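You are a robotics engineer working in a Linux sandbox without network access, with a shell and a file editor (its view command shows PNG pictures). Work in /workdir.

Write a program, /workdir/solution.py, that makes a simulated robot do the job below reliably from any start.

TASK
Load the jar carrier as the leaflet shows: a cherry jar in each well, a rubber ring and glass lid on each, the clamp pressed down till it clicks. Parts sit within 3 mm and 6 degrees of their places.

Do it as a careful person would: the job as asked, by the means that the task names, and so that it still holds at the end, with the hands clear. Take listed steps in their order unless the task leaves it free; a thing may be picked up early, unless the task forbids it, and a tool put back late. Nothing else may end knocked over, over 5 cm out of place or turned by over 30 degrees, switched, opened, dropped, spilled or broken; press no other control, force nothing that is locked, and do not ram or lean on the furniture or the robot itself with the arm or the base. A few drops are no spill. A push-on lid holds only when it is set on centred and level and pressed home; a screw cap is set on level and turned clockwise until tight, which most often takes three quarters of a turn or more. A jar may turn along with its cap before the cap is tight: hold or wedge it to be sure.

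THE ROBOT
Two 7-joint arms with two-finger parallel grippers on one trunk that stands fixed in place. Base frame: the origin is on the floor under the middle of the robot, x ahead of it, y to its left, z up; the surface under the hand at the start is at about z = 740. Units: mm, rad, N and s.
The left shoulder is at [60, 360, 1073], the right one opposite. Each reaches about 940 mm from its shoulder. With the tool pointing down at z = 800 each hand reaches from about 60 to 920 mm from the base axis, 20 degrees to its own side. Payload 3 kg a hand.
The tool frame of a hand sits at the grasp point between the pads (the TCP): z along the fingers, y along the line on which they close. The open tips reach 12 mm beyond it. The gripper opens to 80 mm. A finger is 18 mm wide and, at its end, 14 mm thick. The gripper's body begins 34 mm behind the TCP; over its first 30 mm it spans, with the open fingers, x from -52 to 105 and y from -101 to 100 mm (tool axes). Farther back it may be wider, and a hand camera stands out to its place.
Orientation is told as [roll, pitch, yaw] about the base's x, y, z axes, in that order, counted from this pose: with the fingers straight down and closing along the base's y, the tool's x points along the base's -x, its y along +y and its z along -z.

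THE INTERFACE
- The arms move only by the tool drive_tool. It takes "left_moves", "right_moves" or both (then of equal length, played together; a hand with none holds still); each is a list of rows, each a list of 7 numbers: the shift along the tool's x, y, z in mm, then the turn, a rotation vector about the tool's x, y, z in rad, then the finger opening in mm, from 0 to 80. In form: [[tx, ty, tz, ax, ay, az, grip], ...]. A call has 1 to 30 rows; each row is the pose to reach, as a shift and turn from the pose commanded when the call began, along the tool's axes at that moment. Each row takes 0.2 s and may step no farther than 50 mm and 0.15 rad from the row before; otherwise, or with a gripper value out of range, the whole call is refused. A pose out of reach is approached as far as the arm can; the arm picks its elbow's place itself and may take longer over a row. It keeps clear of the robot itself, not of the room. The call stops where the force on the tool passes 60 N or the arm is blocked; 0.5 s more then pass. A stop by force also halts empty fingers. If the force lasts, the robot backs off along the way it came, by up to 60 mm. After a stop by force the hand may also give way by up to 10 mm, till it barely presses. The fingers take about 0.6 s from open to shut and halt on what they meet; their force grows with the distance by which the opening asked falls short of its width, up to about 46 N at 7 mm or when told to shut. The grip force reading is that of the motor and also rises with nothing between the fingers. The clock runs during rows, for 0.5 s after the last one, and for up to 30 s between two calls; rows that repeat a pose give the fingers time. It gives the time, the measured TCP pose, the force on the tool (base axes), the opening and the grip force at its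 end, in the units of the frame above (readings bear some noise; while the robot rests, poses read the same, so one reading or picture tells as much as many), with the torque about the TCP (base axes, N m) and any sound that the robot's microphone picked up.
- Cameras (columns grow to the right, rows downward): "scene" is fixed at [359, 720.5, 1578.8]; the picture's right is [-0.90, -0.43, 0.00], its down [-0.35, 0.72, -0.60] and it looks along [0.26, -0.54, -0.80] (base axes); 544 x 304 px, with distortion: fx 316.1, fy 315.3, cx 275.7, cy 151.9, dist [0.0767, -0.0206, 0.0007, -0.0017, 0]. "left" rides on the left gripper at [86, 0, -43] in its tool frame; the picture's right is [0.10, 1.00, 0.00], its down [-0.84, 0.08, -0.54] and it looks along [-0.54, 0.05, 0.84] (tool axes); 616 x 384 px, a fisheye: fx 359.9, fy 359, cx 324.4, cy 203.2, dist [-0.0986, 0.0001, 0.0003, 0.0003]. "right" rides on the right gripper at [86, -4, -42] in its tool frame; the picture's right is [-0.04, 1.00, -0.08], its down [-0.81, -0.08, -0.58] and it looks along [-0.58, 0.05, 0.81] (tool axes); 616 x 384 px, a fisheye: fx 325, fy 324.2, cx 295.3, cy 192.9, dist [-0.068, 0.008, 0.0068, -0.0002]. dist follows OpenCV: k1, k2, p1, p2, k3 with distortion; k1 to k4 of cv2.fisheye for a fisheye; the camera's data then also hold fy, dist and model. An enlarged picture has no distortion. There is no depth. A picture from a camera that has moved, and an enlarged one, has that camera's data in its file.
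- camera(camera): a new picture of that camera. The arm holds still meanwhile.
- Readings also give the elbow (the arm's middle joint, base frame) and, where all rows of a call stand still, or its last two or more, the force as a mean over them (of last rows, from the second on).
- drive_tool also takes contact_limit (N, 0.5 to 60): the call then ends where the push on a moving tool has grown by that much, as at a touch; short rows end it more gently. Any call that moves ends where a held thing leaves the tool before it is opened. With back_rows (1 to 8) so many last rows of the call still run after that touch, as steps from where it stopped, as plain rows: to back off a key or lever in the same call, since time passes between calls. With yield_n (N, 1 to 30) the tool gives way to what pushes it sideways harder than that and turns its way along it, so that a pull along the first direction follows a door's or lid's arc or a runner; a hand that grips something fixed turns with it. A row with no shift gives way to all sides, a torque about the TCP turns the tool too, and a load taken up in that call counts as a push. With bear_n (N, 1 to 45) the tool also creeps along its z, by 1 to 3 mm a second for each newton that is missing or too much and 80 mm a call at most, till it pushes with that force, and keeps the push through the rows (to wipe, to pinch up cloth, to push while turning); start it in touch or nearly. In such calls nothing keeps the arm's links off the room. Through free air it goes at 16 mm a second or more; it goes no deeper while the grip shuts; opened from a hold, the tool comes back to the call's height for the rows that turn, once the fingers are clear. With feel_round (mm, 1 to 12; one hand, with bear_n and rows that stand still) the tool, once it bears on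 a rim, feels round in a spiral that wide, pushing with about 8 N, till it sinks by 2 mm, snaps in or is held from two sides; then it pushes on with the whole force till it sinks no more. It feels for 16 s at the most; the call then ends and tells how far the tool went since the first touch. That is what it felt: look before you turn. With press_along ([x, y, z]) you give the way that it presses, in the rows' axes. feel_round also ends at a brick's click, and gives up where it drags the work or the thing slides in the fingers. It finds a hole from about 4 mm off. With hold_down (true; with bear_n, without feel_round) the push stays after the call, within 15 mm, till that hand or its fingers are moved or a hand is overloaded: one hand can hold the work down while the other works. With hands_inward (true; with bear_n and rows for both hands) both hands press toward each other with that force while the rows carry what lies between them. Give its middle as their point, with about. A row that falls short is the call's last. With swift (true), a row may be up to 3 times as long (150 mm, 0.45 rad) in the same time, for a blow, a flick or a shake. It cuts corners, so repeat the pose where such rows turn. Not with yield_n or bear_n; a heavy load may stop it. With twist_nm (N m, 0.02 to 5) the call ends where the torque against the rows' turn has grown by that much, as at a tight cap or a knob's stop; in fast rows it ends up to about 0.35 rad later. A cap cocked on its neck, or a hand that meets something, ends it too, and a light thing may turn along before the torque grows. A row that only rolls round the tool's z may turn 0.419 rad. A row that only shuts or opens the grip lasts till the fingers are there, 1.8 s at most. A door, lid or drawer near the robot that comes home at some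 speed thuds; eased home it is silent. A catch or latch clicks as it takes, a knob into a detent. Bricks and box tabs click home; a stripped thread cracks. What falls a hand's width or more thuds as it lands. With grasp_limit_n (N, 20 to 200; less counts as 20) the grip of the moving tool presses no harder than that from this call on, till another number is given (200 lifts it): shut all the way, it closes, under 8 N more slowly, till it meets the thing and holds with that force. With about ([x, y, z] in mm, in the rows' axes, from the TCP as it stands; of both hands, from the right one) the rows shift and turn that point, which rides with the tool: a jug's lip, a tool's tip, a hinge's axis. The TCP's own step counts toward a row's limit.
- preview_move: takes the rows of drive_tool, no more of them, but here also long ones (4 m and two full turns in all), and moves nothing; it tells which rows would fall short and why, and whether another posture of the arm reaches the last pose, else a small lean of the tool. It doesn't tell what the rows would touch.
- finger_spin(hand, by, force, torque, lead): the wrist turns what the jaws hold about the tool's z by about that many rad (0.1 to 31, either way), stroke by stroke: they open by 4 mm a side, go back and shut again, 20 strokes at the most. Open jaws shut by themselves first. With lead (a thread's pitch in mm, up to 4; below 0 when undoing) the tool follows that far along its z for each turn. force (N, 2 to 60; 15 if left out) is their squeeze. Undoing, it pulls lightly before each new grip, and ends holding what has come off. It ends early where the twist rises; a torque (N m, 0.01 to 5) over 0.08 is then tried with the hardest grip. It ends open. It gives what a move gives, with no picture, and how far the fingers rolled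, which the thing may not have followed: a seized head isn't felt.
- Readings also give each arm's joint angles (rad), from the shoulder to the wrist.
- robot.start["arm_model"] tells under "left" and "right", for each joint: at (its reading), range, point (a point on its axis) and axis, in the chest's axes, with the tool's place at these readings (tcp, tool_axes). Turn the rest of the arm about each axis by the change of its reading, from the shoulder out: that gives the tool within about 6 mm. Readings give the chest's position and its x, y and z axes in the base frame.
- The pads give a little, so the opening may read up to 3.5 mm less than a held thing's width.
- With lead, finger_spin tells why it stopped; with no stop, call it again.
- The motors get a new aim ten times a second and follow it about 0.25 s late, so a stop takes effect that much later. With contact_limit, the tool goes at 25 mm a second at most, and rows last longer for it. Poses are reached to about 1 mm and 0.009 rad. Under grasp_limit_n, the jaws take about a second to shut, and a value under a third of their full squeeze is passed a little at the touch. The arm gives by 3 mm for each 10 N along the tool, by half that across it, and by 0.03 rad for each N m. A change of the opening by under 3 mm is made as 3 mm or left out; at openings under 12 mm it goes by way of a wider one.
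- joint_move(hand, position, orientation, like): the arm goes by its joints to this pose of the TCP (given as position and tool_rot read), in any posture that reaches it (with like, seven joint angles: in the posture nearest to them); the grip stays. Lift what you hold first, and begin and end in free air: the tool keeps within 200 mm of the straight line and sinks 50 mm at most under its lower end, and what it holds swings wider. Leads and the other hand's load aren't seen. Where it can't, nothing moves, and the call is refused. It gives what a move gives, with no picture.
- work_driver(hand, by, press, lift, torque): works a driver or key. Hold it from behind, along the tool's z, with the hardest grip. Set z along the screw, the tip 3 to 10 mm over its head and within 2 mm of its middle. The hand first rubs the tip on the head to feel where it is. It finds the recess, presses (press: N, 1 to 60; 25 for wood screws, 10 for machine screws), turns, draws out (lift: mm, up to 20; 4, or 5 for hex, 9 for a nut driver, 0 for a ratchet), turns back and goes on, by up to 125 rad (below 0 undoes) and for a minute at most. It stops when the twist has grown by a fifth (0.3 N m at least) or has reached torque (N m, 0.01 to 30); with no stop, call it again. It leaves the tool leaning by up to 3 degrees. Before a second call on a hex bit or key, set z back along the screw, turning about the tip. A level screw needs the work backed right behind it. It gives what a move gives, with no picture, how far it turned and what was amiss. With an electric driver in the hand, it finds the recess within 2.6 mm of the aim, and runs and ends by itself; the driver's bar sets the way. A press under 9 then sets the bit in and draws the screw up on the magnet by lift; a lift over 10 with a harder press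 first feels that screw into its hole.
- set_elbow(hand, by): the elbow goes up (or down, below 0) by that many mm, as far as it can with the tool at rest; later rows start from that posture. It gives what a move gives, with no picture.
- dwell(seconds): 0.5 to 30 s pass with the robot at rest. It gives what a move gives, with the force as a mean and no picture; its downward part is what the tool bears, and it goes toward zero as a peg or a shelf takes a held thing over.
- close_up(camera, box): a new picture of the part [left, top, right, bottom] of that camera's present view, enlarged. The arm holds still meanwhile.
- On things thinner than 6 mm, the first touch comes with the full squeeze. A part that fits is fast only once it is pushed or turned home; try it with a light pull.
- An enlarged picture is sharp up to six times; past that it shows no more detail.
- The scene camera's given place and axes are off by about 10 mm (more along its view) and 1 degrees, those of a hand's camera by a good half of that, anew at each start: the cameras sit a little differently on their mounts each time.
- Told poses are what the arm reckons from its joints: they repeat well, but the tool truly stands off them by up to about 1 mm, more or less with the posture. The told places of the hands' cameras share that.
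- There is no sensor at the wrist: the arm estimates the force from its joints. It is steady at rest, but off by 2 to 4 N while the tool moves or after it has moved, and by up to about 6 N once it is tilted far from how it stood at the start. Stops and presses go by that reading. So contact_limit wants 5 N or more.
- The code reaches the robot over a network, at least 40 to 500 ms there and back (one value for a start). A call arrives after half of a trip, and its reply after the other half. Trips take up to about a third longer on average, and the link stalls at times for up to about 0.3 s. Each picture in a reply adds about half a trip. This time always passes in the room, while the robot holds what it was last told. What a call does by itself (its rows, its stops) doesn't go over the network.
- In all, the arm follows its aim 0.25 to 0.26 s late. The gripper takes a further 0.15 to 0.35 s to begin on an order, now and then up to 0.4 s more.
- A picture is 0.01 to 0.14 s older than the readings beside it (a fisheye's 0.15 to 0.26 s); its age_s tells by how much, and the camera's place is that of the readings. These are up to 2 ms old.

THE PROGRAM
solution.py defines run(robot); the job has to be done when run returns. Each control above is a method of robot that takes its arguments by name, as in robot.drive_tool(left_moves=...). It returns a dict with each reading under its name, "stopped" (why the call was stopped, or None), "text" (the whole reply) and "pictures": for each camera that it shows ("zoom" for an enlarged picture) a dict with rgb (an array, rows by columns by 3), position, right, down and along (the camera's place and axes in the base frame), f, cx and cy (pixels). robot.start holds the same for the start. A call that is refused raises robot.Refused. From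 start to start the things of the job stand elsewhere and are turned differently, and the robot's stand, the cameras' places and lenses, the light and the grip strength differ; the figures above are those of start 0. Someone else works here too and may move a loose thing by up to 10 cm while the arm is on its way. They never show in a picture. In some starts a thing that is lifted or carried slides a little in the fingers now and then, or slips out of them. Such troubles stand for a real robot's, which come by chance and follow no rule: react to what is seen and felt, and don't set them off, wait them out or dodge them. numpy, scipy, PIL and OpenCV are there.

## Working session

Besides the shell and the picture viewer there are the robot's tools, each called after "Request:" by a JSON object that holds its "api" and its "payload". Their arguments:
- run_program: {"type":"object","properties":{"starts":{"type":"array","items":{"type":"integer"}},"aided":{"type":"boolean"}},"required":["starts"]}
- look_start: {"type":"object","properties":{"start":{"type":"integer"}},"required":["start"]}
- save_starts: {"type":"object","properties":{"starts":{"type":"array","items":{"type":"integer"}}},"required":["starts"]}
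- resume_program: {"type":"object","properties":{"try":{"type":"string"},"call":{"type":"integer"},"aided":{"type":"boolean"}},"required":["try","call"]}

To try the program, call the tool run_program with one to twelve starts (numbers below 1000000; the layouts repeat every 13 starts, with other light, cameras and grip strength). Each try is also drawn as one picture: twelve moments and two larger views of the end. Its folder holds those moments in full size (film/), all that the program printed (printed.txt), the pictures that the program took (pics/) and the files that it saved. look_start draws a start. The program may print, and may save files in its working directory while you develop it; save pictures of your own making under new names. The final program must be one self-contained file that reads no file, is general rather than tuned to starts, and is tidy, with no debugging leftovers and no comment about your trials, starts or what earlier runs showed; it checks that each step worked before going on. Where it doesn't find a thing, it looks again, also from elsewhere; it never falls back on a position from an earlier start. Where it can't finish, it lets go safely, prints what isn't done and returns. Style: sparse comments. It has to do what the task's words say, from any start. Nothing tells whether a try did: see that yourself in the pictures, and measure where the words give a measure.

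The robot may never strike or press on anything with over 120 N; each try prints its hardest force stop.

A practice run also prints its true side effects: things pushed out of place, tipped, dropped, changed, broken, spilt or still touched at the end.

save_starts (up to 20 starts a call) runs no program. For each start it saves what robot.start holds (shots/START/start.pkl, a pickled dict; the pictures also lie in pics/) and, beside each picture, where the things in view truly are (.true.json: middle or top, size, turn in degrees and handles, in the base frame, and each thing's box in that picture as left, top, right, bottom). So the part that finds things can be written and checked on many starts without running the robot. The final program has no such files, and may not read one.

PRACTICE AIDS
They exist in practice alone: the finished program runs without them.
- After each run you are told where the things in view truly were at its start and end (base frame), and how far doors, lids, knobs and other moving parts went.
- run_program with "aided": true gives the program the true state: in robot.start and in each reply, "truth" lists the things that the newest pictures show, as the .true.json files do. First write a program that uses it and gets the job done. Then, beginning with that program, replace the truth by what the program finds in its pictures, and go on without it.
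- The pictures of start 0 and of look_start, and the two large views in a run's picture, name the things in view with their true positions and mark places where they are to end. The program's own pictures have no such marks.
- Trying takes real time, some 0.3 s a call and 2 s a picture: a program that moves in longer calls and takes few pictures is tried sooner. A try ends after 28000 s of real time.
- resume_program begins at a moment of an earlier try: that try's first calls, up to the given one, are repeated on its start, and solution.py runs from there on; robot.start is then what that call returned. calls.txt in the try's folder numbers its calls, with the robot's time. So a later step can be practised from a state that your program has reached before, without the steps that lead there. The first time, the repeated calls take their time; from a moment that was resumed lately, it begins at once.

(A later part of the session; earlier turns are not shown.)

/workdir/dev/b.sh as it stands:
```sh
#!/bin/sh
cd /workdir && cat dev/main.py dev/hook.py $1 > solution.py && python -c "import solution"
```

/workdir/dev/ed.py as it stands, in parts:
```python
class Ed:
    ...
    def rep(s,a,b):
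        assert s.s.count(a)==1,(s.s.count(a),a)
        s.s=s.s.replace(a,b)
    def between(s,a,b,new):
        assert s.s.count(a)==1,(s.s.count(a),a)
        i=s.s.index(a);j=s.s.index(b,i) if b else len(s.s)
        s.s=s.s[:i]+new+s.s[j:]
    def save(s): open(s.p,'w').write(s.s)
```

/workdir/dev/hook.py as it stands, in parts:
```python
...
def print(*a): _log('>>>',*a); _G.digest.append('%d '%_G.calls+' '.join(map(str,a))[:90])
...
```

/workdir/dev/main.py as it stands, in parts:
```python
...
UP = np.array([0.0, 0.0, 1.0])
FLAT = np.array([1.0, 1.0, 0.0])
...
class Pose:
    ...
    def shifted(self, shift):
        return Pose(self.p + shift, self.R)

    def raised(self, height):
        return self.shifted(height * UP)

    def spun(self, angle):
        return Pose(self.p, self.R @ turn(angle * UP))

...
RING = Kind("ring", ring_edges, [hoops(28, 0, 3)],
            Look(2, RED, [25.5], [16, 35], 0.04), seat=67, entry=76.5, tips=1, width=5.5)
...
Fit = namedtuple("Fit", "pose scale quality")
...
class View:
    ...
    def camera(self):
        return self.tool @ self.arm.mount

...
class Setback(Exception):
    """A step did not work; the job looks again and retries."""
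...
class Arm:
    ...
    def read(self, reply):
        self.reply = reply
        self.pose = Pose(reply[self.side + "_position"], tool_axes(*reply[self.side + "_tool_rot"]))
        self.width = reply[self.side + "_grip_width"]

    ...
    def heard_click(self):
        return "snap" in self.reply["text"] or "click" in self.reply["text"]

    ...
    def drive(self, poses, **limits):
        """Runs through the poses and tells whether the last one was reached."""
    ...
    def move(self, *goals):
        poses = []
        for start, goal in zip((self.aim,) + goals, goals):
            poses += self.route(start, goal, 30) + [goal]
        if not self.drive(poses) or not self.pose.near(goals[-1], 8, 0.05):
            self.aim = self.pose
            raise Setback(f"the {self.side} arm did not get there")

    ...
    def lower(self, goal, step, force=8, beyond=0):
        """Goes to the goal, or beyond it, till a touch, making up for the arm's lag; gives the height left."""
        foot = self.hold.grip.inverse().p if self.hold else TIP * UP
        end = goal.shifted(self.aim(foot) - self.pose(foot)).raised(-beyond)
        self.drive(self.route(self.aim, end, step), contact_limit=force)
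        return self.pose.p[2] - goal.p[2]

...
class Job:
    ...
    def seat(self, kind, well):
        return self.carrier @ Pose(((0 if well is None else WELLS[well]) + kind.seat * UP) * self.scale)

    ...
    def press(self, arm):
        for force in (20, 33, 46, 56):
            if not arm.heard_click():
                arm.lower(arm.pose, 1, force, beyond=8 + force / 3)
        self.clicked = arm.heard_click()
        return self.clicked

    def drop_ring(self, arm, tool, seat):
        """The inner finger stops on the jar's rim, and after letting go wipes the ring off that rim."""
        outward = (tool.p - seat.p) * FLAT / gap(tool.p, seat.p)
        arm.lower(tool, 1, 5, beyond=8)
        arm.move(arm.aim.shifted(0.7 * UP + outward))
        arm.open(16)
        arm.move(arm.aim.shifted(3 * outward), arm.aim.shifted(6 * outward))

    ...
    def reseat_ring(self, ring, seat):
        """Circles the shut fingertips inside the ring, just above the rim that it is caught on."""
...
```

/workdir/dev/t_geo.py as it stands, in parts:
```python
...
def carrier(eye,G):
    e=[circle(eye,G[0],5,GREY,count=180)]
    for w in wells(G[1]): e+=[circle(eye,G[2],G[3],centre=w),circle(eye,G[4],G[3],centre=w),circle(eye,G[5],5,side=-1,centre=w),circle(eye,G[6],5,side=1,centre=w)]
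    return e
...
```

```bash
cd /workdir/runs; tail -22 016_start10/log.txt | cut -c1-220; for s in 1 5 6 7 8 22 24 25 26 28 29; do echo "== $s"; grep -A9 '] press' 016_start$s/log.txt | grep -v fit| cut -c1-150; done
```

```text
   fit 270 check_seat jar q 0.85 moved [ 0.3 -1.8 -0.6] err [-0.2 -0.8 -0.2] tilt 0.0/0
   lower 272 left 0.2 xy [ 0. -0.] z 83.9 F [0.0, -0.8, 2.3] stopped in row 12 
   fit 275 check_seated lid q 0.93 moved [ 0.9 -0.1 -0.6] err [ 0.7  0.  -0.7] tilt 0.3/0
   fit 280 check_carrier carrier q 0.91 moved [0.1 0.2 1.5] err [-0.1  0.2  2.5] tilt 0.0/0 dyaw 0.2
[280 561s] load clamp None
   fit 283 inspect clamp q 0.91 moved [-0.1 -3.9  1. ] err [-0.6 -0.4  1.7] tilt 0.0/0 dyaw 0.1
[283 566s] pick clamp[812. 264. 748.] left cost 1 lean 0
   lower 286 left -0.1 xy [ 0.6 -0.5] z 14.9 F [-1.1, -0.2, 2.1] stopped in row 7 (
   -> w 27.8 rot [  0.    0.  -11.8]
[289 583s] put left None
   fit 291 check_hold clamp q 0.69 moved [ 0.4 -0.2  1. ] err [-0.5  0.2  1.1] tilt 0.4/0 dyaw -0.1
   fit 292 check_seat carrier q 0.93 moved [-0.   0.   0.2] err [-0.1  0.2  1.3] tilt 0.0/0 dyaw 0.2
   lower 294 left 2.2 xy [ 0.9 -0. ] z 101.2 F [-0.1, -1.3, -0.6] stopped in row 26 
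[294 595s] press left
   lower 295 left 0.0 xy [-0.1 -0.3] z 101.2 F [-0.9, -0.8, 0.2] stopped in row 14 
   lower 296 left -0.3 xy [ 0.9 -0.2] z 100.9 F [-8.7, 2.0, 30.0] 
   ! 297 stopped in row 21 (left hand): the force on the tool passed its limit at 60 N (the readings are from after the stop); the commanded pose is now the measured one ['heard: snap']
   lower 297 left -1.0 xy [ 2.6 -1.3] z 99.9 F [-4.0, 0.0, 3.7] stopped in row 21 
   fit 300 check_seated clamp q 0.76 moved [ 4.1 -1.9  0.4] err [-0.1  0.4  1.1] tilt 0.2/0 dyaw 0.2
   fit 300 check_seated clamp q 0.76 moved [ 0.1 -1.9 -4.6] err [-0.1  0.4  1.1] tilt 0.2/0 dyaw 0.2
>>> The carrier is loaded and the clamp has clicked.
cpu 18 real 766
== 1
[342 673s] press left
>>> The carrier is loaded and the clamp has clicked.
cpu 23 real 762
== 5
[389 762s] press left
   lower 390 left -0.1 xy [0. 0.] z 107.4 F [-0.7, 1.0, 2.0] stopped in row 11 
   lower 391 left -1.1 xy [0.5 0. ] z 106.3 F [-1.1, 1.4, 1.9] stopped in row 19 
   ! 392 stopped in row 24 (left hand): the force on the tool changed by as much as was asked; the commanded pose now lies on the row's line, as far a
   lower 392 left -1.3 xy [-0.3  0.3] z 105.0 F [-0.9, 1.6, 1.0] stopped in row 24 
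>>> The carrier is loaded and the clamp has clicked.
cpu 24 real 963
== 6
[341 650s] press left
   ! 342 stopped in row 10 (left hand): the force on the tool changed by as much as was asked; the commanded pose now lies on the row's line, as far a
   lower 342 left -1.2 xy [-0.2  0.1] z 102.7 F [1.5, 1.0, -2.7] stopped in row 10 
>>> The carrier is loaded and the clamp has clicked.
cpu 21 real 777
== 7
[337 674s] press left
   lower 338 left -0.1 xy [0.1 0.1] z 108.4 F [-0.7, 1.4, -1.1] stopped in row 11 
   lower 339 left 0.0 xy [ 0.1 -0.1] z 108.4 F [0.3, 0.3, -0.7] stopped in row 18 
   ! 340 stopped in row 24 (left hand): the force on the tool changed by as much as was asked; the commanded pose now lies on the row's line, as far a
   lower 340 left -1.3 xy [-0.2  0. ] z 107.1 F [0.6, 0.3, -1.1] stopped in row 24 
>>> The carrier is loaded and the clamp has clicked.
cpu 19 real 849
== 8
[351 668s] press left
   lower 352 left -0.1 xy [ 0.3 -0.2] z 95.9 F [1.0, 1.6, -0.5] stopped in row 10 
   ! 353 stopped in row 17 (left hand): the force on the tool changed by as much as was asked; the commanded pose now lies on the row's line, as far a
   lower 353 left -1.8 xy [ 0.5 -0.4] z 94.1 F [1.3, 2.3, -3.2] stopped in row 17 
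>>> The carrier is loaded and the clamp has clicked.
cpu 22 real 795
== 22
[389 812s] press left
   lower 390 left -0.1 xy [ 0.5 -0.2] z 102.5 F [-1.0, 2.0, -0.1] stopped in row 13 
   lower 391 left 0.2 xy [ 0.3 -0.3] z 102.7 F [0.6, 3.0, 1.0] stopped in row 20 
   ! 392 None ['heard: snap']
   lower 392 left -1.4 xy [ 1.7 -0.3] z 101.2 F [-10.3, 5.8, 37.4] 
>>> The carrier is loaded and the clamp has clicked.
cpu 23 real 1008
== 24
[492 956s] press left
   lower 493 left 0.0 xy [ 0.4 -0.1] z 103.2 F [0.6, -1.5, -0.9] stopped in row 13 
   lower 494 left 0.0 xy [0.1 0. ] z 103.2 F [-1.0, -1.0, 0.8] stopped in row 20 
   ! 495 stopped in row 24 (left hand): the force on the tool changed by as much as was asked; the commanded pose now lies on the row's line, as far a
   lower 495 left -1.0 xy [0.2 0.6] z 102.2 F [-1.2, -1.5, 2.3] stopped in row 24 
>>> The carrier is loaded and the clamp has clicked.
cpu 34 real 1129
== 25
[299 566s] press left
   lower 300 left -0.4 xy [0.4 0. ] z 106.4 F [1.0, -0.3, 0.7] stopped in row 10 
   lower 301 left 0.0 xy [-0.2  0.1] z 106.4 F [1.1, -0.3, 3.2] stopped in row 15 
   ! 302 stopped in row 22 (left hand): the force on the tool changed by as much as was asked; the commanded pose now lies on the row's line, as far a
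   lower 302 left -1.2 xy [0.6 0. ] z 105.1 F [0.4, -1.3, 2.1] stopped in row 22 
>>> The carrier is loaded and the clamp has clicked.
cpu 18 real 739
== 26
[348 816s] press left
   lower 349 left 0.0 xy [ 0.5 -0.2] z 100.1 F [0.9, 0.2, 2.3] stopped in row 13 
   lower 350 left 0.1 xy [ 0.2 -0.1] z 100.2 F [2.2, -0.1, 3.3] stopped in row 20 
   ! 351 None ['heard: snap']
   lower 351 left -1.3 xy [1.3 0.2] z 98.9 F [-10.1, 3.0, 43.5] 
>>> The carrier is loaded and the clamp has clicked.
cpu 20 real 1007
== 28
[328 690s] press left
   ! 329 stopped in row 11 (left hand): the force on the tool changed by as much as was asked; the commanded pose now lies on the row's line, as far a
   lower 329 left -1.3 xy [-0.4 -0.2] z 99.5 F [-3.0, -0.7, -2.7] stopped in row 11 
>>> The carrier is loaded and the clamp has clicked.
cpu 18 real 793
== 29
[336 695s] press left
   lower 337 left -0.1 xy [ 0.3 -0.1] z 103.6 F [-0.4, 2.5, 1.1] stopped in row 12 
   ! 338 stopped in row 16 (left hand): the force on the tool changed by as much as was asked; the commanded pose now lies on the row's line, as far a
   lower 338 left -2.2 xy [0.1 0.2] z 101.4 F [-0.6, 2.2, -1.2] stopped in row 16 
>>> The carrier is loaded and the clamp has clicked.
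cpu 22 real 872
```

```bash
cd /workdir/runs; for s in 5 6 7 22 24 25 28; do echo "=== $s"; grep -n -B7 -A4 '] reseat_ring' 016_start$s/log.txt | grep -v '>>>' | cut -c1-170; done; sed -n 20,34p 016_start29/log.txt | cut -c1-250
```

```text
=== 5
81-   lower 163 left 0.1 xy [-0.  0.] z 12.2 F [-0.2, -0.3, 1.9] stopped in row 13 
82-   -> w 6.4 rot [ 0.3  0.3 15. ]
83-[166 319s] put left 3
84-   fit 168 check_seat jar q 0.98 moved [ 0.3 -0.6 -0.1] err [-0.7 -0.9  0.4] tilt 0.0/0
85-   lower 170 left -1.0 xy [ 0.2 -0.2] z 93.2 F [-1.3, 0.5, 1.5] stopped in row 12 
86-   fit 175 check_seated ring q 0.49 moved [-0.  -1.7  0.8] err [ 1.3 -0.6 -4.4] tilt 1.2/12
87-   fit 175 check_seated ring q 1.00 moved [3.  2.5 0.7] err [ 0.1 -0.6  0.5] tilt 11.7/12
88:[175 333s] reseat_ring  
90-   lower 178 left -0.7 xy [-0.1  0.4] z 93.5 F [0.0, -0.4, 2.5] 
91-   fit 181 check_seated ring q 0.99 moved [0.6 0.2 0.5] err [-0.1 -0.6  0.3] tilt 0.2/0
92-[181 348s] load ring 1
=== 6
63-   lower 130 left -0.1 xy [ 0.2 -0.4] z 11.9 F [-1.3, -0.1, 1.5] stopped in row 14 
64-   -> w 6.8 rot [ 0.2 -0.2  0.1]
65-[133 254s] put left 0
66-   fit 135 check_seat jar q 0.97 moved [ 1.5  1.9 -1. ] err [-0.5  0.5 -0.6] tilt 0.0/0
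67-   lower 137 left 0.1 xy [0.2 0.5] z 90.3 F [-1.8, 0.5, 2.3] stopped in row 9 (
68-   fit 142 check_seated ring q 0.44 moved [ 2.7  2.1 -0.2] err [ 3.3  0.6 -6.5] tilt 1.0/10
69-   fit 142 check_seated ring q 0.98 moved [ 4.  -3.   1.4] err [ 0.4 -0.2  0.1] tilt 10.6/10
70:[142 267s] reseat_ring  
72-   lower 145 left 0.8 xy [0.6 0.2] z 91.0 F [-1.1, 1.2, 1.1] 
73-   fit 148 check_seated ring q 0.96 moved [ 0.9 -2.3  1. ] err [ 0.4 -0.8 -0.3] tilt 0.3/0
74-[148 277s] load ring 3
=== 7
81-   lower 170 left 0.3 xy [0.3 0. ] z 12.4 F [1.3, 0.7, 1.6] stopped in row 13 
82-   -> w 6.0 rot [0. 0. 0.]
83-[173 340s] put right 3
84-   fit 175 check_seat jar q 0.99 moved [ 1.7 -0.   0.1] err [-0.3 -1.2  0.2] tilt 0.0/0
85-   lower 177 left -1.2 xy [0.9 0.1] z 94.5 F [2.0, 0.1, 0.7] stopped in row 12 
86-   fit 182 check_seated ring q 0.35 moved [ 1.3 -1.7  0.1] err [ 1.   0.1 -5.8] tilt 1.0/11
87-   fit 182 check_seated ring q 0.96 moved [4.  2.5 0.5] err [-0.3  0.  -0.5] tilt 11.7/11
88:[182 353s] reseat_ring  
90-   lower 188 left 0.9 xy [ 0.7 -0.3] z 96.6 F [0.9, -0.8, -1.2] 
91-   fit 191 check_seated ring q 0.98 moved [-0.8  0.4  0.1] err [-0.1 -0.8  0.2] tilt 0.3/0
92-[191 376s] load ring 1
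=== 22
65-   lower 131 left -0.1 xy [-0.3 -0.2] z 12.0 F [0.0, 2.2, -0.5] stopped in row 13 
66-   -> w 5.8 rot [ -0.   -0.2 -74.7]
67-[134 268s] put left 3
68-   fit 136 check_seat jar q 0.97 moved [ 2.1 -1.9  0.4] err [0.3 0.6 1. ] tilt 0.0/0
69-   lower 138 left -1.4 xy [ 0.9 -0.3] z 89.0 F [1.3, 0.5, -2.0] stopped in row 13 
70-   fit 143 check_seated ring q 0.52 moved [ 2.7 -1.8 -0.6] err [ 0.1 -2.2 -5.7] tilt 1.2/12
71-   fit 143 check_seated ring q 1.00 moved [2.5 4.3 0. ] err [ 0.1 -0.  -0.1] tilt 11.9/12
72:[143 283s] reseat_ring  
74-   lower 146 left 0.1 xy [-0.3 -0.6] z 90.5 F [0.6, 0.7, -0.9] 
75-   fit 149 check_seated ring q 0.97 moved [-0.2 -0.  -0.2] err [ 0.1 -0.4  0.7] tilt 0.1/0
76-[149 298s] load ring 0
=== 24
112-   lower 279 left 0.1 xy [-0.1 -0.1] z 12.1 F [-0.8, -0.8, -1.3] stopped in row 13 
113-   -> w 6.7 rot [ -0.1  -0.2 -15. ]
114-[282 541s] put right 2
115-   fit 284 check_seat jar q 0.98 moved [ 1.  -1.   0.6] err [-0.4 -0.8  0.7] tilt 0.0/0
116-   lower 286 left -1.5 xy [ 1. -0.] z 90.2 F [1.2, -1.3, -2.2] stopped in row 12 
117-   fit 291 check_seated ring q 0.37 moved [ 2.8 -1.  -0.3] err [ 1.4  1.2 -5.3] tilt 0.8/12
118-   fit 291 check_seated ring q 0.99 moved [1.4 2.  0.6] err [ 0.2 -0.1  0.6] tilt 12.3/12
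119:[291 555s] reseat_ring  
121-   lower 294 left -0.1 xy [-0.1 -0.2] z 91.6 F [-0.3, -1.0, -1.4] 
122-   fit 297 check_seated ring q 0.96 moved [ 0.1  0.  -0.2] err [-0.3  0.2  0.8] tilt 0.2/0
123-[297 569s] load ring 1
=== 25
70-   lower 148 left -0.1 xy [0.1 0.1] z 12.0 F [2.6, 1.1, 2.6] stopped in row 14 
71-   -> w 6.1 rot [ -0.2   0.3 -59.7]
72-[151 282s] put left 3
73-   fit 153 check_seat jar q 0.96 moved [ 1.7  0.1 -0.6] err [-0.8  0.5 -1.5] tilt 0.0/0
74-   lower 155 left -0.4 xy [ 0.6 -0.4] z 92.5 F [2.0, -1.3, 2.8] stopped in row 11 
75-   fit 160 check_seated ring q 0.51 moved [ 1.9 -0.6  0.5] err [ 0.1 -2.1 -5.8] tilt 1.2/12
76-   fit 160 check_seated ring q 0.99 moved [ 1.5 -3.7  0.2] err [-0.2 -0.9 -1.2] tilt 12.1/12
77:[160 295s] reseat_ring  
79-   lower 163 left 0.8 xy [-0.  -0.2] z 93.6 F [1.7, 0.6, 2.1] 
80-   fit 166 check_seated ring q 0.97 moved [-0.3 -1.9 -0.1] err [-0.1 -0.4 -1.5] tilt 0.3/0
81-[166 310s] load ring 0
=== 28
70-   lower 149 left 0.0 xy [ 0.2 -0.6] z 12.0 F [-0.9, 1.2, -0.6] stopped in row 14 
71-   -> w 6.0 rot [ 0.2  0.1 30.1]
72-[152 321s] put left 3
73-   fit 154 check_seat jar q 0.95 moved [ 0.8 -0.9  0.9] err [-0.2  0.2  1.8] tilt 0.0/0
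74-   lower 156 left -2.4 xy [ 0.2 -0.3] z 87.4 F [0.2, 0.8, 0.0] stopped in row 12 
75-   fit 161 check_seated ring q 0.50 moved [ 1.1 -1.5 -0.8] err [-0.  -1.3 -3.5] tilt 1.1/10
76-   fit 161 check_seated ring q 1.00 moved [ 4.9  0.  -0.5] err [0.  0.3 1.9] tilt 10.1/10
77:[161 336s] reseat_ring  
79-   lower 164 left 0.1 xy [0.  0.2] z 89.9 F [-0.6, 0.1, -0.7] 
80-   fit 167 check_seated ring q 0.49 moved [ 2.  -1.7  0.1] err [ 0.9 -1.5 -2.6] tilt 1.7/9
81-   fit 167 check_seated ring q 0.98 moved [ 1.5  3.8 -0.7] err [0.5 0.1 1.7] tilt 9.7/9
82:[167 351s] reseat_ring  
84-   lower 170 left 0.1 xy [ 0.3 -0. ] z 89.9 F [0.4, 0.5, -0.8] 
85-   fit 173 check_seated ring q 0.96 moved [ 0.6  0.1 -0.1] err [0.4 0.3 1.2] tilt 0.2/0
86-[173 366s] load ring 0
[77 160s] take_stock 
   stock jar(465,517)/5 jar(520,702)/4 jar(430,382)/3 jar(425,680)/4 clamp(700,575)/4 ring(505,-187)/1 ring(415,300)/1 ring(402,205)/0 ring(765,-7)/3 lid(455,-17)/3 lid(540,0)/2 lid(620,-60)/3 lid(385,12)/1 carrier(622,295)/1 table 730.3 scale 1.020 
   fit 79 check_carrier carrier q 0.75 moved [-0.1  0.5 -0.4] err [ 0.4 -0.5 -0.4] tilt 0.0/0 dyaw -0.1
[79 167s] load jar 3
   fit 82 inspect jar q 0.96 moved [-3.  -2.4 -0.2] err [ 1.   0.1 -0.4] tilt 0.0/0
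[82 172s] pick jar[434. 382. 730.] left cost 0 lean 0
   lower 84 left 0.1 xy [ 0.6 -0.2] z 59.1 F [-1.6, -0.5, 1.3] 
   -> w 56.6 rot [  -0.1   -0.3 -150. ]
[86 181s] put left 3
   fit 88 check_hold jar q 0.97 moved [-0.4 -0.6 -0.6] err [ 0.3 -0.5 -0.7] tilt 0.3/0
   fit 89 check_seat carrier q 0.87 moved [-0.5  0.2 -0.5] err [-0.1 -0.3 -0.5] tilt 0.0/0 dyaw -0.0
   lower 91 left 0.3 xy [ 0.1 -0.2] z 64.2 F [-2.0, -0.3, -0.8] stopped in row 19 
   fit 94 check_seated jar q 0.98 moved [-0.3 -0.5  0.3] err [-0.1 -0.5 -0.3] tilt 0.1/0
[94 196s] load jar 0
   fit 97 inspect jar q 0.31 moved [ 4.  -4.   0.3] err [-5.5  3.   0.1] tilt 0.0/0
```

```bash
cd /workdir/dev; cat ed.py; cp main.py main_v2.py; cat > e1.py <<'EOF'
from ed import Ed
e=Ed()
e.between('''    def press(self, arm):''','''    def drop_ring(''','''    def press(self, arm):
        """Presses harder each time, easing off in between, till the clamp clicks."""
        for force in (20, 30, 40, 48, 54):
            depth = 8 + 0.65 * force
            arm.lower(arm.pose, max(1, depth / 29), force, beyond=depth)
            self.clicked = arm.heard_click()
            arm.move(arm.pose)
            if self.clicked:
                break
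        return self.clicked

''')
e.rep('''    return max(candidates, key=lambda found: found.quality)''','''    return max(candidates, key=lambda found: found.quality, default=Fit(None, 1.0, 0.0))''')
e.save()
EOF
python e1.py; grep -n -A14 'def press' main.py; grep -n "def drop_ring" main.py
```

```text
class Ed:
    def __init__(s,p='/workdir/dev/main.py'): s.p=p;s.s=open(p).read()
    def rep(s,a,b):
        assert s.s.count(a)==1,(s.s.count(a),a)
        s.s=s.s.replace(a,b)
    def between(s,a,b,new):
        assert s.s.count(a)==1,(s.s.count(a),a)
        i=s.s.index(a);j=s.s.index(b,i) if b else len(s.s)
        s.s=s.s[:i]+new+s.s[j:]
    def save(s): open(s.p,'w').write(s.s)
1008:    def press(self, arm):
1009-        """Presses harder each time, easing off in between, till the clamp clicks."""
1010-        for force in (20, 30, 40, 48, 54):
1011-            depth = 8 + 0.65 * force
1012-            arm.lower(arm.pose, max(1, depth / 29), force, beyond=depth)
1013-            self.clicked = arm.heard_click()
1014-            arm.move(arm.pose)
1015-            if self.clicked:
1016-                break
1017-        return self.clicked
1018-
1019-    def drop_ring(self, arm, tool, seat):
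1020-        """The inner finger stops on the jar's rim, and after letting go wipes the ring off that rim."""
1021-        outward = (tool.p - seat.p) * FLAT / gap(tool.p, seat.p)
1022-        arm.lower(tool, 1, 5, beyond=8)
1019:    def drop_ring(self, arm, tool, seat):
```

```bash
cd /workdir/dev; cat > e2.py <<'EOF'
from ed import Ed
e=Ed()
e.rep('''        for force in (20, 30, 40, 48, 54):
''','''        start = arm.aim
        for force in (20, 30, 40, 48, 54):
''')
e.rep('''            arm.move(arm.pose)
            if self.clicked:''','''            arm.move(start.raised(arm.pose.p[2] - start.p[2]))
            if self.clicked:''')
e.between('''    def command(self, control, goal, **arguments):''','''        halted = ''','''    def call(self, control, **arguments):
        try:
            return control(**arguments)
        except self.robot.Refused as refusal:
            raise Setback(f"a call for the {self.side} arm was refused: {refusal}") from None

    def command(self, control, goal, **arguments):
        """Calls a control that is to end at the goal, and checks that a held part is still there."""
        self.read(self.call(control, **arguments))
''')
e.rep('''self.robot.camera(camera=self.side)''','''self.call(self.robot.camera, camera=self.side)''')
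e.rep('''self.robot.close_up(camera=self.side, box=box)''','''self.call(self.robot.close_up, camera=self.side, box=box)''')
e.save()
EOF
python e2.py; rm e1.py e2.py; ls ../runs; ls ../runs/016_start29; cat t_slide.py | head -40; python t_slide.py '016_start*' | tail -20
```

```text
002_start1
003_start1
004_start1
005_start1
006_start1
007_start1
008_start1
009_start0
009_start10
009_start11
009_start12
009_start2
009_start3
009_start4
009_start5
009_start6
009_start7
009_start8
009_start9
010_start11
011_start3
012_start0
012_start1
012_start10
012_start11
012_start12
012_start2
012_start4
012_start5
012_start6
012_start7
012_start8
012_start9
013_start1
014_start4
014_start5
015_start4
016_start1
016_start10
016_start22
016_start24
016_start25
016_start26
016_start28
016_start29
016_start5
016_start6
016_start7
016_start8
calls.txt
film
film.png
fits.pkl
log.txt
pics
printed.txt
solution.py
from off import *
for f in load(sys.argv[1],lambda f:f['where']=='check_hold'):
    v=f['v'];g=Pose(*f['guess']);t=truth(v,f['name'],g)
    if not t: continue
    d=(np.array(t['centre'])-g(K[f['name']].height*f['scale']/2*UP))@v.tool.R
    if np.linalg.norm(d)>3.5 or f['q']<0.6 or t.get('tilt',0)>4: print(f['run'],f['call'],f['name'],'true shift in tool',d,'abs',v.tool.inverse()(np.array(t['centre'])),'tilt',t.get('tilt'),'q %.2f'%f['q'],'err',err(v,f['name'],Pose(*f['result']),f['scale']))
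016_start1 208 ring true shift in tool [0.4 0.9 2.1] abs [ -6.6 -25.5  14.1] tilt 5 q 1.00 err [ 0.3  1.1 -0.4]
016_start26 328 clamp true shift in tool [ 1.8 -0.6 -3. ] abs [-0.9 -0.1  1.2] tilt 0 q 0.66 err [ 0.3 -0.   0.3]
016_start7 139 ring true shift in tool [-4.1  0.5 -0.5] abs [-10.4 -26.9  11.7] tilt 5 q 0.91 err [ 0.2  0.4 -0. ]
016_start7 317 clamp true shift in tool [4.  1.  1.5] abs [2.5 0.6 4.5] tilt 0 q 0.69 err [-1.2 -0.4  0.4]
016_start8 247 ring true shift in tool [ 2.3 -0.3  3.7] abs [ -6.6 -23.9  15. ] tilt 3 q 1.00 err [-0.1 -0.5  0. ]
```

```bash
cd /workdir/dev; cat > f1.py <<'EOF'

# ---- faults: moved carrier, aiming errors, slides ----
_C={}
def _count(k): _C[k]=_C.get(k,0)+1; return _C[k]
_put=Job.put
def _p(s,arm,well):
    k=arm.hold.kind.name;n=_count('put'+k)
    if (k,n)==('jar',1):
        s.carrier=s.carrier.shifted((30,-55,0)).spun(.25);print('F:carrier')
    _C['off']=2 if (k,n) in(('jar',3),('lid',2),('clamp',1)) else 0
    return _put(s,arm,well)
Job.put=_p
_ins=Job.insert
def _i(s,arm,tool,seat,feel):
    if _C['off']:
        _C['off']-=1;tool=tool.shifted((2.2,2.2,0));print('F:off',arm.hold.kind.name)
    r=_ins(s,arm,tool,seat,feel)
    if not r: print('not in')
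    return r
Job.insert=_i
_shut=Arm.shut
def _s(s,hold):
    k=hold.kind.name;n=_count('shut'+k)
    if (k,n) in(('jar',4),('lid',3),('clamp',1)):
        s.move(s.aim.raised(7));print('F:slide',k)
    _shut(s,hold)
Arm.shut=_s
EOF
sh b.sh dev/f1.py
```

```text
(no output)
```

Request:
{"api": "run_program", "payload": {"starts": [2,3], "aided": true}}

```text
start 2: the program ran to its end; ended at 737 s after 379 calls; force stops 0; side effects: none; picture: runs/017_start2/film.png
truly, at the start (base frame, mm): jar carrier middle [575.0, 301.0, 794.0], turned -87.0 degrees; cherry jar middle [339.0, 418.0, 768.0], turned -157.0 degrees; rubber ring middle [543.0, -166.0, 735.0], turned 180.0 degrees; glass lid middle [405.0, 193.0, 740.0], turned -90.0 degrees; cherry jar middle [368.0, 628.0, 768.0], turned -18.0 degrees; rubber ring middle [735.0, -123.0, 735.0], turned -13.0 degrees; glass lid middle [507.0, -104.0, 740.0], turned -170.0 degrees; cherry jar middle [421.0, 474.0, 768.0], turned -52.0 degrees; rubber ring middle [636.0, -184.0, 735.0], turned -131.0 degrees; glass lid middle [660.0, 19.0, 740.0], turned 64.0 degrees; cherry jar middle [364.0, 320.0, 768.0], turned 96.0 degrees; rubber ring middle [860.0, -30.0, 735.0], turned -24.0 degrees; glass lid middle [501.0, -15.0, 740.0], turned 19.0 degrees; lid clamp middle [558.0, 540.0, 747.0], turned -78.0 degrees; ring stand middle [527.0, 103.0, 744.0], turned -71.0 degrees; leaflet middle [862.0, 306.0, 856.0], turned -85.0 degrees
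truly, at the end (base frame, mm): jar carrier middle [582.0, 306.0, 794.0], turned -87.0 degrees; cherry jar middle [540.0, 261.0, 773.0], turned 26.0 degrees; rubber ring middle [540.0, 261.0, 801.0], turned -178.0 degrees; glass lid middle [627.0, 265.0, 809.0], turned -102.0 degrees; cherry jar middle [536.0, 348.0, 773.0], turned 29.0 degrees; rubber ring middle [624.0, 352.0, 801.0], turned -30.0 degrees; glass lid middle [535.0, 349.0, 809.0], turned -168.0 degrees; cherry jar middle [627.0, 265.0, 773.0], turned -63.0 degrees; rubber ring middle [535.0, 348.0, 801.0], turned -175.0 degrees; glass lid middle [624.0, 352.0, 809.0], turned 66.0 degrees; cherry jar middle [623.0, 352.0, 773.0], turned 23.0 degrees; rubber ring middle [627.0, 265.0, 801.0], turned -132.0 degrees; glass lid middle [539.0, 260.0, 809.0], turned 22.0 degrees; lid clamp middle [582.0, 306.0, 831.0], turned -87.0 degrees
71 F:carrier; 74 Setback: the seat of the jar is not where it was; 130 F:off jar; 141 F:slide jar; 146 slid jar [-0.2  0.2 -6.2]; 278 reseat; 311 F:off lid; 323 F:slide lid; 327 slid lid [ 0.1 -1.3 -6.6]; 359 F:slide clamp; 363 slid clamp [ 0.1  0.1 -6. ]; 364 F:off clamp; 375 The carrier is loaded and the clamp has clicked.

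start 3: the program ran to its end; ended at 1142 s after 502 calls; force stops 0; side effects: none; picture: runs/017_start3/film.png
truly, at the start (base frame, mm): jar carrier middle [622.0, 295.0, 793.0], turned 1.0 degrees; cherry jar middle [433.0, 382.0, 767.0], turned -132.0 degrees; rubber ring middle [416.0, 301.0, 732.0], turned -146.0 degrees; glass lid middle [458.0, -17.0, 737.0], turned -6.0 degrees; cherry jar middle [470.0, 518.0, 767.0], turned -109.0 degrees; rubber ring middle [767.0, -5.0, 732.0], turned -26.0 degrees; glass lid middle [386.0, 13.0, 737.0], turned 13.0 degrees; cherry jar middle [429.0, 680.0, 767.0], turned 25.0 degrees; rubber ring middle [505.0, -187.0, 732.0], turned 78.0 degrees; glass lid middle [542.0, 1.0, 737.0], turned -145.0 degrees; cherry jar middle [524.0, 704.0, 767.0], turned -164.0 degrees; rubber ring middle [402.0, 205.0, 732.0], turned 146.0 degrees; glass lid middle [623.0, -59.0, 737.0], turned 135.0 degrees; lid clamp middle [697.0, 574.0, 745.0], turned 106.0 degrees; ring stand middle [554.0, 115.0, 741.0], turned 97.0 degrees
truly, at the end (base frame, mm): jar carrier middle [624.0, 297.0, 793.0], turned 0.0 degrees; cherry jar middle [670.0, 253.0, 772.0], turned -136.0 degrees; rubber ring middle [669.0, 253.0, 800.0], turned -103.0 degrees; glass lid middle [579.0, 252.0, 809.0], turned -37.0 degrees; cherry jar middle [669.0, 341.0, 772.0], turned 148.0 degrees; rubber ring middle [580.0, 252.0, 800.0], turned -24.0 degrees; glass lid middle [580.0, 341.0, 809.0], turned 15.0 degrees; cherry jar middle [580.0, 342.0, 772.0], turned 55.0 degrees; rubber ring middle [580.0, 342.0, 800.0], turned 75.0 degrees; glass lid middle [670.0, 253.0, 809.0], turned -114.0 degrees; cherry jar middle [580.0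, 252.0, 772.0], turned 47.0 degrees; rubber ring middle [669.0, 341.0, 800.0], turned 147.0 degrees; glass lid middle [669.0, 341.0, 809.0], turned 135.0 degrees; lid clamp middle [624.0, 297.0, 831.0], turned 90.0 degrees
70 F:carrier; 73 Setback: the seat of the jar is not where it was; 132 F:off jar; 134 not in; 137 F:off jar; 149 F:slide jar; 152 Setback: the jar is not in the fingers; 230 reseat; 253 reseat; 311 reseat; 317 reseat; 323 reseat; 337 Setback: the lid is not in the fingers; 391 F:slide lid; 395 slid lid [ 1.   0.3 -6.9]; 396 F:off lid; 426 Setback: the lid is not in the fingers; 480 F:slide clamp; 484 slid clamp [-0.3  0.6 -7. ]; 485 F:off clamp; 487 not in; 490 F:off clamp; 498 The carrier is loaded and the clamp has clicked.
```

```bash
cd /workdir/runs; for s in 2 3; do echo "=== $s"; grep -A7 'F:carrier' 017_start$s/log.txt | cut -c1-170 ; grep -A9 'F:off' 017_start$s/log.txt | grep -v 'inspect\|pick\|load\|-> w' | cut -c1-260; done; sed -n '/^\[30[0-9]/,/^\[329/p' 017_start3/log.txt | cut -c1-150 | head -30
```

```text
=== 2
>>> F:carrier
[71 140s] put left 3
   fit 73 check_hold jar q 0.92 moved [-0.9 -0.1  0.2] err [0.  0.3 1.6] tilt 0.7/0
   fit 74 check_seat carrier q 0.09 moved [0.2 0.3 0.4] err [ 30.3 -53.9   1.1] tilt 0.0/0 dyaw 14.4
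>>> Setback: the seat of the jar is not where it was
[74 145s] set_down left
   fit 76 check_hold jar q 0.93 moved [0.4 0.1 0.3] err [ 0.2 -0.1  1. ] tilt 0.5/1
   lower 77 left 0.7 xy [1.1 0.3] z 58.5 F [-1.1, 0.2, 0.9] stopped in row 23 
>>> F:off jar
   lower 132 left 0.9 xy [0.8 0.4] z 62.4 F [-0.3, -0.3, 0.8] stopped in row 19 
   fit 135 check_seated jar q 0.95 moved [2.1 1.2 0.6] err [-0.5  0.   1.5] tilt 0.4/0
   lower 140 left 0.7 xy [0.4 0.2] z 59.4 F [-1.3, 0.0, 2.1] 
>>> F:slide jar
[143 269s] put left 2
--
>>> F:off lid
   lower 313 left -0.2 xy [-0.8 -0.7] z 83.5 F [-0.9, -1.2, 2.1] stopped in row 13 
   fit 316 check_seated lid q 0.90 moved [ 1.5  1.9 -0.3] err [-0.2  0.9  1.4] tilt 0.4/0
   lower 321 left 0.1 xy [ 0.6 -0.2] z 12.1 F [-0.8, -0.4, 2.1] stopped in row 25 
>>> F:slide lid
[325 637s] put left 2
--
>>> F:off clamp
   lower 366 left 2.5 xy [0.9 0.1] z 107.6 F [-0.3, -0.1, 0.6] stopped in row 23 
[366 712s] press left
   lower 367 left -0.1 xy [ 0.3 -0.2] z 107.5 F [-0.2, -0.7, 0.9] stopped in row 12 
   lower 369 left -0.1 xy [0.9 0.1] z 107.3 F [-0.3, -0.7, 2.6] stopped in row 16 
   ! 371 stopped in row 17 (left hand): the force on the tool changed by as much as was asked; the commanded pose now lies on the row's line, as far along as the tool got ['heard: snap']
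   lower 371 left -1.4 xy [ 2.4 -0.5] z 105.9 F [-1.2, 0.6, 2.6] stopped in row 17 
   fit 375 check_seated clamp q 0.86 moved [3.4 2.2 0.5] err [-0.5  1.1  0.2] tilt 0.3/0 dyaw -0.1
cpu 23 real 880
=== 3
>>> F:carrier
[70 165s] put left 3
   fit 72 check_hold jar q 0.90 moved [-0.2 -0.1 -0.1] err [ 0.7 -0.   0.4] tilt 0.3/0
   fit 73 check_seat carrier q 0.07 moved [-1.4 -0.7  0.6] err [ 29.6 -54.3   0.9] tilt 0.0/0 dyaw 14.6
>>> Setback: the seat of the jar is not where it was
[73 170s] set_down left
   fit 75 check_hold jar q 0.99 moved [-0.2 -0.4 -0.2] err [ 0.7 -0.  -0.2] tilt 0.3/0
   lower 76 left 0.5 xy [0.8 0.1] z 59.1 F [1.7, 0.7, -2.9] stopped in row 23 
>>> F:off jar
   lower 134 left 12.3 xy [0.7 0.3] z 76.0 F [1.0, -0.3, 0.0] stopped in row 10 
>>> not in
   fit 136 check_hold jar q 0.98 moved [-0.1 -0.4 -0.4] err [ 0.8  0.5 -0.2] tilt 0.6/1
   fit 137 check_seat carrier q 0.81 moved [ 0.1 -0.  -0.2] err [ 0.7  2.  -0. ] tilt 0.0/0 dyaw 0.1
>>> F:off jar
   lower 139 left 12.1 xy [0.7 0.5] z 76.1 F [1.1, -0.7, -0.7] stopped in row 10 
   feel ow: [-83.1, -327.1, 1364.9] | left joints allow a turn about the tool's z of: [2.443, -4.363] | the left tool went since the first touch: [0.8, -2.7, -12.0] | chest position: [0.1, 0.1, 1073.1] | chest axes: [[1.0, 0.0, -0.0001], [0.0, 1.0, -0.0001], [
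   ! 140 stopped in row 2 (left hand): it sank and bears again, or is held from two sides; the commanded pose is now the measured one []
   fit 143 check_seated jar q 0.94 moved [3.3 0.1 0.2] err [0.7 1.4 0.1] tilt 0.4/0
   lower 148 left -0.6 xy [0.2 0.5] z 58.1 F [0.9, 1.0, 1.0] 
>>> F:slide jar
--
>>> F:off lid
   lower 398 left 0.4 xy [-0.  -0.7] z 92.7 F [-0.5, -0.6, 0.7] stopped in row 14 
   fit 401 check_seated lid q 0.82 moved [-0.5 -0.7 -0.3] err [-0.8  1.1 -0.1] tilt 0.4/0
   lower 406 left -0.0 xy [0.3 0.4] z 12.0 F [0.9, 0.3, -0.7] stopped in row 23 
[409 938s] put left 2
   fit 411 check_hold lid q 0.96 moved [ 0.  -1.1 -1. ] err [-0.   1.1 -0. ] tilt 1.4/1
--
>>> F:off clamp
   lower 487 left 34.1 xy [-0.8 -0.6] z 141.7 F [-0.7, -1.7, -0.4] stopped in row 8 (
>>> not in
   fit 489 check_hold clamp q 0.73 moved [-0.3 -0.1  0. ] err [-0.3  1.1  0.7] tilt 0.3/1 dyaw -0.0
   fit 490 check_seat carrier q 0.84 moved [-0.   0.2 -0.1] err [-0.5  0.4  0.2] tilt 0.0/0 dyaw 0.3
>>> F:off clamp
   lower 492 left 34.1 xy [-0.2 -1. ] z 141.9 F [-0.5, -2.3, -1.3] stopped in row 9 (
   feel ] | right_elbow: [-83.2, -325.8, 1365.0] | left joints allow a turn about the tool's z of: [4.363, -2.618] | the left tool went since the first touch: [-1.2, -0.7, -31.7] | chest position: [0.0, 0.0, 1073.1] | chest axes: [[1.0, 0.0, 0.0], [0.0, 1.0, 0
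   ! 493 stopped in row 2 (left hand): it sank and bears again, or is held from two sides; the commanded pose is now the measured one []
[493 1124s] press left
   ! 494 stopped in row 11 (left hand): the force on the tool changed by as much as was asked; the commanded pose now lies on the row's line, as far along as the tool got ['heard: snap']
   lower 494 left -1.4 xy [-0.3 -0.3] z 108.4 F [-0.4, -0.1, -1.0] stopped in row 11 
   fit 498 check_seated clamp q 0.80 moved [ 0.5 -0.1  0.7] err [-0.   0.3 -0.1] tilt 0.2/0 dyaw -0.2
   fit 498 check_seated clamp q 0.80 moved [ 0.5 -0.1  0.7] err [-0.   0.3 -0.1] tilt 0.2/0 dyaw -0.2
[302 686s] put left 1
   fit 304 check_seat jar q 0.97 moved [-0.9 -0.3  0.3] err [-0.7  0.5  0.5] tilt 0.0/0
   lower 306 left -1.4 xy [-0.4  0.2] z 89.6 F [0.2, 0.1, 0.7] stopped in row 11 
   fit 311 check_seated ring q 0.58 moved [ 0.9  0.7 -0. ] err [ 1.1  0.2 -3.4] tilt 0.4/9
   fit 311 check_seated ring q 1.00 moved [ 3.9  0.9 -0.3] err [0.1 0.6 1.3] tilt 8.2/9
[311 704s] reseat_ring  
>>> reseat
   lower 314 left 0.1 xy [0.4 0.1] z 91.1 F [0.4, 0.8, -0.8] 
   fit 317 check_seated ring q 0.59 moved [0.6 0.4 1. ] err [-0.2  0.9 -2.4] tilt 1.7/8
   fit 317 check_seated ring q 0.99 moved [ 4.   4.1 -1.2] err [-0.8  0.8  0.4] tilt 8.1/8
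[317 720s] reseat_ring  
>>> reseat
   lower 320 left -0.2 xy [0.1 0. ] z 90.8 F [1.4, -0.4, 0.3] 
   fit 323 check_seated ring q 0.57 moved [0.7 0.3 0.3] err [ 0.   0.8 -3.1] tilt 0.5/8
   fit 323 check_seated ring q 0.99 moved [ 4.1  4.  -1.2] err [-0.7  0.7  0.4] tilt 8.1/8
[323 736s] reseat_ring  
>>> reseat
   lower 326 left 0.9 xy [0.5 0.6] z 91.9 F [1.0, 1.5, 0.1] 
   fit 329 check_seated ring q 0.99 moved [ 0.5 -0.1 -0.1] err [-0.3  1.4  0.5] tilt 0.2/0
[329 752s] load lid 3
```

```bash
cd /workdir/dev; cat > e3.py <<'EOF'
from ed import Ed
e=Ed()
e.rep('''    def reseat_ring(self, ring, seat):''','''    def reseat_ring(self, ring, seat, sweep):''')
e.rep('''middle.R @ (u * (10, 8, 0)) * FLAT)''','''middle.R @ (u * (sweep, sweep - 2, 0)) * FLAT)''')
e.rep('''        for _ in range(3):
            if part.kind is RING and not self.sits''','''        for sweep in (10, 11.5, 13):
            if part.kind is RING and not self.sits''')
e.rep('''self.reseat_ring(part.pose, seat) or''','''self.reseat_ring(part.pose, seat, sweep) or''')
e.save()
EOF
python e3.py && rm e3.py
cat > f2.py <<'EOF'

# ---- faults: drops over the carrier ----
_C={}
def _count(k): _C[k]=_C.get(k,0)+1; return _C[k]
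_ins=Job.insert
def _i(s,arm,tool,seat,feel):
    k=arm.hold.kind.name;n=_count(k)
    off={('jar',2):6,('ring',2):22,('ring',4):45,('lid',2):9,('lid',4):45,('clamp',1):0}.get((k,n))
    if off is not None:
        d=(seat.p-s.carrier.p)*FLAT;d/=np.linalg.norm(d)+1e-6
        arm.move(arm.aim.shifted(off*d-20*UP));print('F:drop',k)
        arm.opening=min(80,arm.width+20);h=arm.hold;arm.hold=None;arm.drive([arm.aim]*4);arm.hold=h
        arm.move(arm.aim.raised(20))
    return _ins(s,arm,tool,seat,feel)
Job.insert=_i
EOF
sh b.sh dev/f2.py
```

```text
(no output)
```

Request:
{"api": "run_program", "payload": {"starts": [2,6], "aided": true}}

```text
start 2: the program ran to its end; ended at 425 s after 252 calls; force stops 0; side effects: none; picture: runs/018_start2/film.png
truly, at the start (base frame, mm): jar carrier middle [575.0, 301.0, 794.0], turned -87.0 degrees; cherry jar middle [339.0, 418.0, 768.0], turned -157.0 degrees; rubber ring middle [543.0, -166.0, 735.0], turned 180.0 degrees; glass lid middle [405.0, 193.0, 740.0], turned -90.0 degrees; cherry jar middle [368.0, 628.0, 768.0], turned -18.0 degrees; rubber ring middle [735.0, -123.0, 735.0], turned -13.0 degrees; glass lid middle [507.0, -104.0, 740.0], turned -170.0 degrees; cherry jar middle [421.0, 474.0, 768.0], turned -52.0 degrees; rubber ring middle [636.0, -184.0, 735.0], turned -131.0 degrees; glass lid middle [660.0, 19.0, 740.0], turned 64.0 degrees; cherry jar middle [364.0, 320.0, 768.0], turned 96.0 degrees; rubber ring middle [860.0, -30.0, 735.0], turned -24.0 degrees; glass lid middle [501.0, -15.0, 740.0], turned 19.0 degrees; lid clamp middle [558.0, 540.0, 747.0], turned -78.0 degrees; ring stand middle [527.0, 103.0, 744.0], turned -71.0 degrees; leaflet middle [862.0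, 306.0, 856.0], turned -85.0 degrees
truly, at the end (base frame, mm): jar carrier middle [660.0, 320.0, 794.0], turned -87.0 degrees; cherry jar middle [339.0, 418.0, 768.0], turned -157.0 degrees; rubber ring middle [543.0, -166.0, 735.0], turned 180.0 degrees; glass lid middle [405.0, 193.0, 740.0], turned -90.0 degrees; cherry jar middle [368.0, 628.0, 768.0], turned -18.0 degrees; rubber ring middle [735.0, -123.0, 735.0], turned -13.0 degrees; glass lid middle [507.0, -104.0, 740.0], turned -170.0 degrees; cherry jar middle [705.0, 280.0, 773.0], turned 87.0 degrees; rubber ring middle [636.0, -184.0, 735.0], turned -131.0 degrees; glass lid middle [660.0, 19.0, 740.0], turned 64.0 degrees; cherry jar middle [693.0, 357.0, 772.0], turned 139.0 degrees; rubber ring middle [860.0, -30.0, 735.0], turned -24.0 degrees; glass lid middle [501.0, -15.0, 740.0], turned 19.0 degrees; lid clamp middle [558.0, 540.0, 747.0], turned -78.0 degrees
121 F:drop jar; 123 Setback: the jar is not in the fingers; 151 Setback: no hand can reach the seat of the jar; 176 Setback: no hand can reach the seat of the jar; 201 Setback: no hand can reach the seat of the jar; 226 Setback: no hand can reach the seat of the jar; 251 Setback: no hand can reach the seat of the jar; 251 Stopped after too many setbacks. Not loaded: 3 x jar, 4 x ring, 4 x lid, 1 x clamp.

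start 6: the program ran to its end; ended at 393 s after 222 calls; force stops 0; side effects: none; picture: runs/018_start6/film.png
truly, at the start (base frame, mm): jar carrier middle [499.0, 311.0, 805.0], turned -94.0 degrees; cherry jar middle [439.0, 473.0, 779.0], turned -155.0 degrees; rubber ring middle [390.0, -10.0, 744.0], turned -179.0 degrees; glass lid middle [340.0, 242.0, 750.0], turned -23.0 degrees; cherry jar middle [287.0, 571.0, 779.0], turned 30.0 degrees; rubber ring middle [694.0, 160.0, 744.0], turned -149.0 degrees; glass lid middle [450.0, -144.0, 750.0], turned 105.0 degrees; cherry jar middle [375.0, 579.0, 779.0], turned 101.0 degrees; rubber ring middle [761.0, 91.0, 744.0], turned 88.0 degrees; glass lid middle [506.0, 0.0, 750.0], turned -139.0 degrees; cherry jar middle [323.0, 351.0, 779.0], turned 82.0 degrees; rubber ring middle [650.0, 433.0, 744.0], turned -148.0 degrees; glass lid middle [615.0, 0.0, 750.0], turned -58.0 degrees; lid clamp middle [603.0, 575.0, 757.0], turned -68.0 degrees; ring stand middle [506.0, 112.0, 753.0], turned -74.0 degrees; leaflet middle [839.0, 363.0, 867.0], turned -78.0 degrees
truly, at the end (base frame, mm): jar carrier middle [499.0, 311.0, 805.0], turned -94.0 degrees; cherry jar middle [547.0, 354.0, 784.0], turned -129.0 degrees; rubber ring middle [390.0, -10.0, 744.0], turned -179.0 degrees; glass lid middle [340.0, 242.0, 750.0], turned -23.0 degrees; cherry jar middle [287.0, 571.0, 779.0], turned 30.0 degrees; rubber ring middle [694.0, 160.0, 744.0], turned -149.0 degrees; glass lid middle [450.0, -144.0, 750.0], turned 105.0 degrees; cherry jar middle [375.0, 579.0, 779.0], turned 101.0 degrees; rubber ring middle [761.0, 91.0, 744.0], turned 88.0 degrees; glass lid middle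 [506.0, 0.0, 750.0], turned -139.0 degrees; cherry jar middle [531.0, 276.0, 791.0], turned 0.0 degrees; rubber ring middle [650.0, 433.0, 744.0], turned -148.0 degrees; glass lid middle [615.0, 0.0, 750.0], turned -58.0 degrees; lid clamp middle [603.0, 575.0, 757.0], turned -68.0 degrees
91 F:drop jar; 93 Setback: the jar is not in the fingers; 121 Setback: no hand can reach the seat of the jar; 146 Setback: no hand can reach the seat of the jar; 171 Setback: no hand can reach the seat of the jar; 196 Setback: no hand can reach the seat of the jar; 221 Setback: no hand can reach the seat of the jar; 221 Stopped after too many setbacks. Not loaded: 3 x jar, 4 x ring, 4 x lid, 1 x clamp.
```

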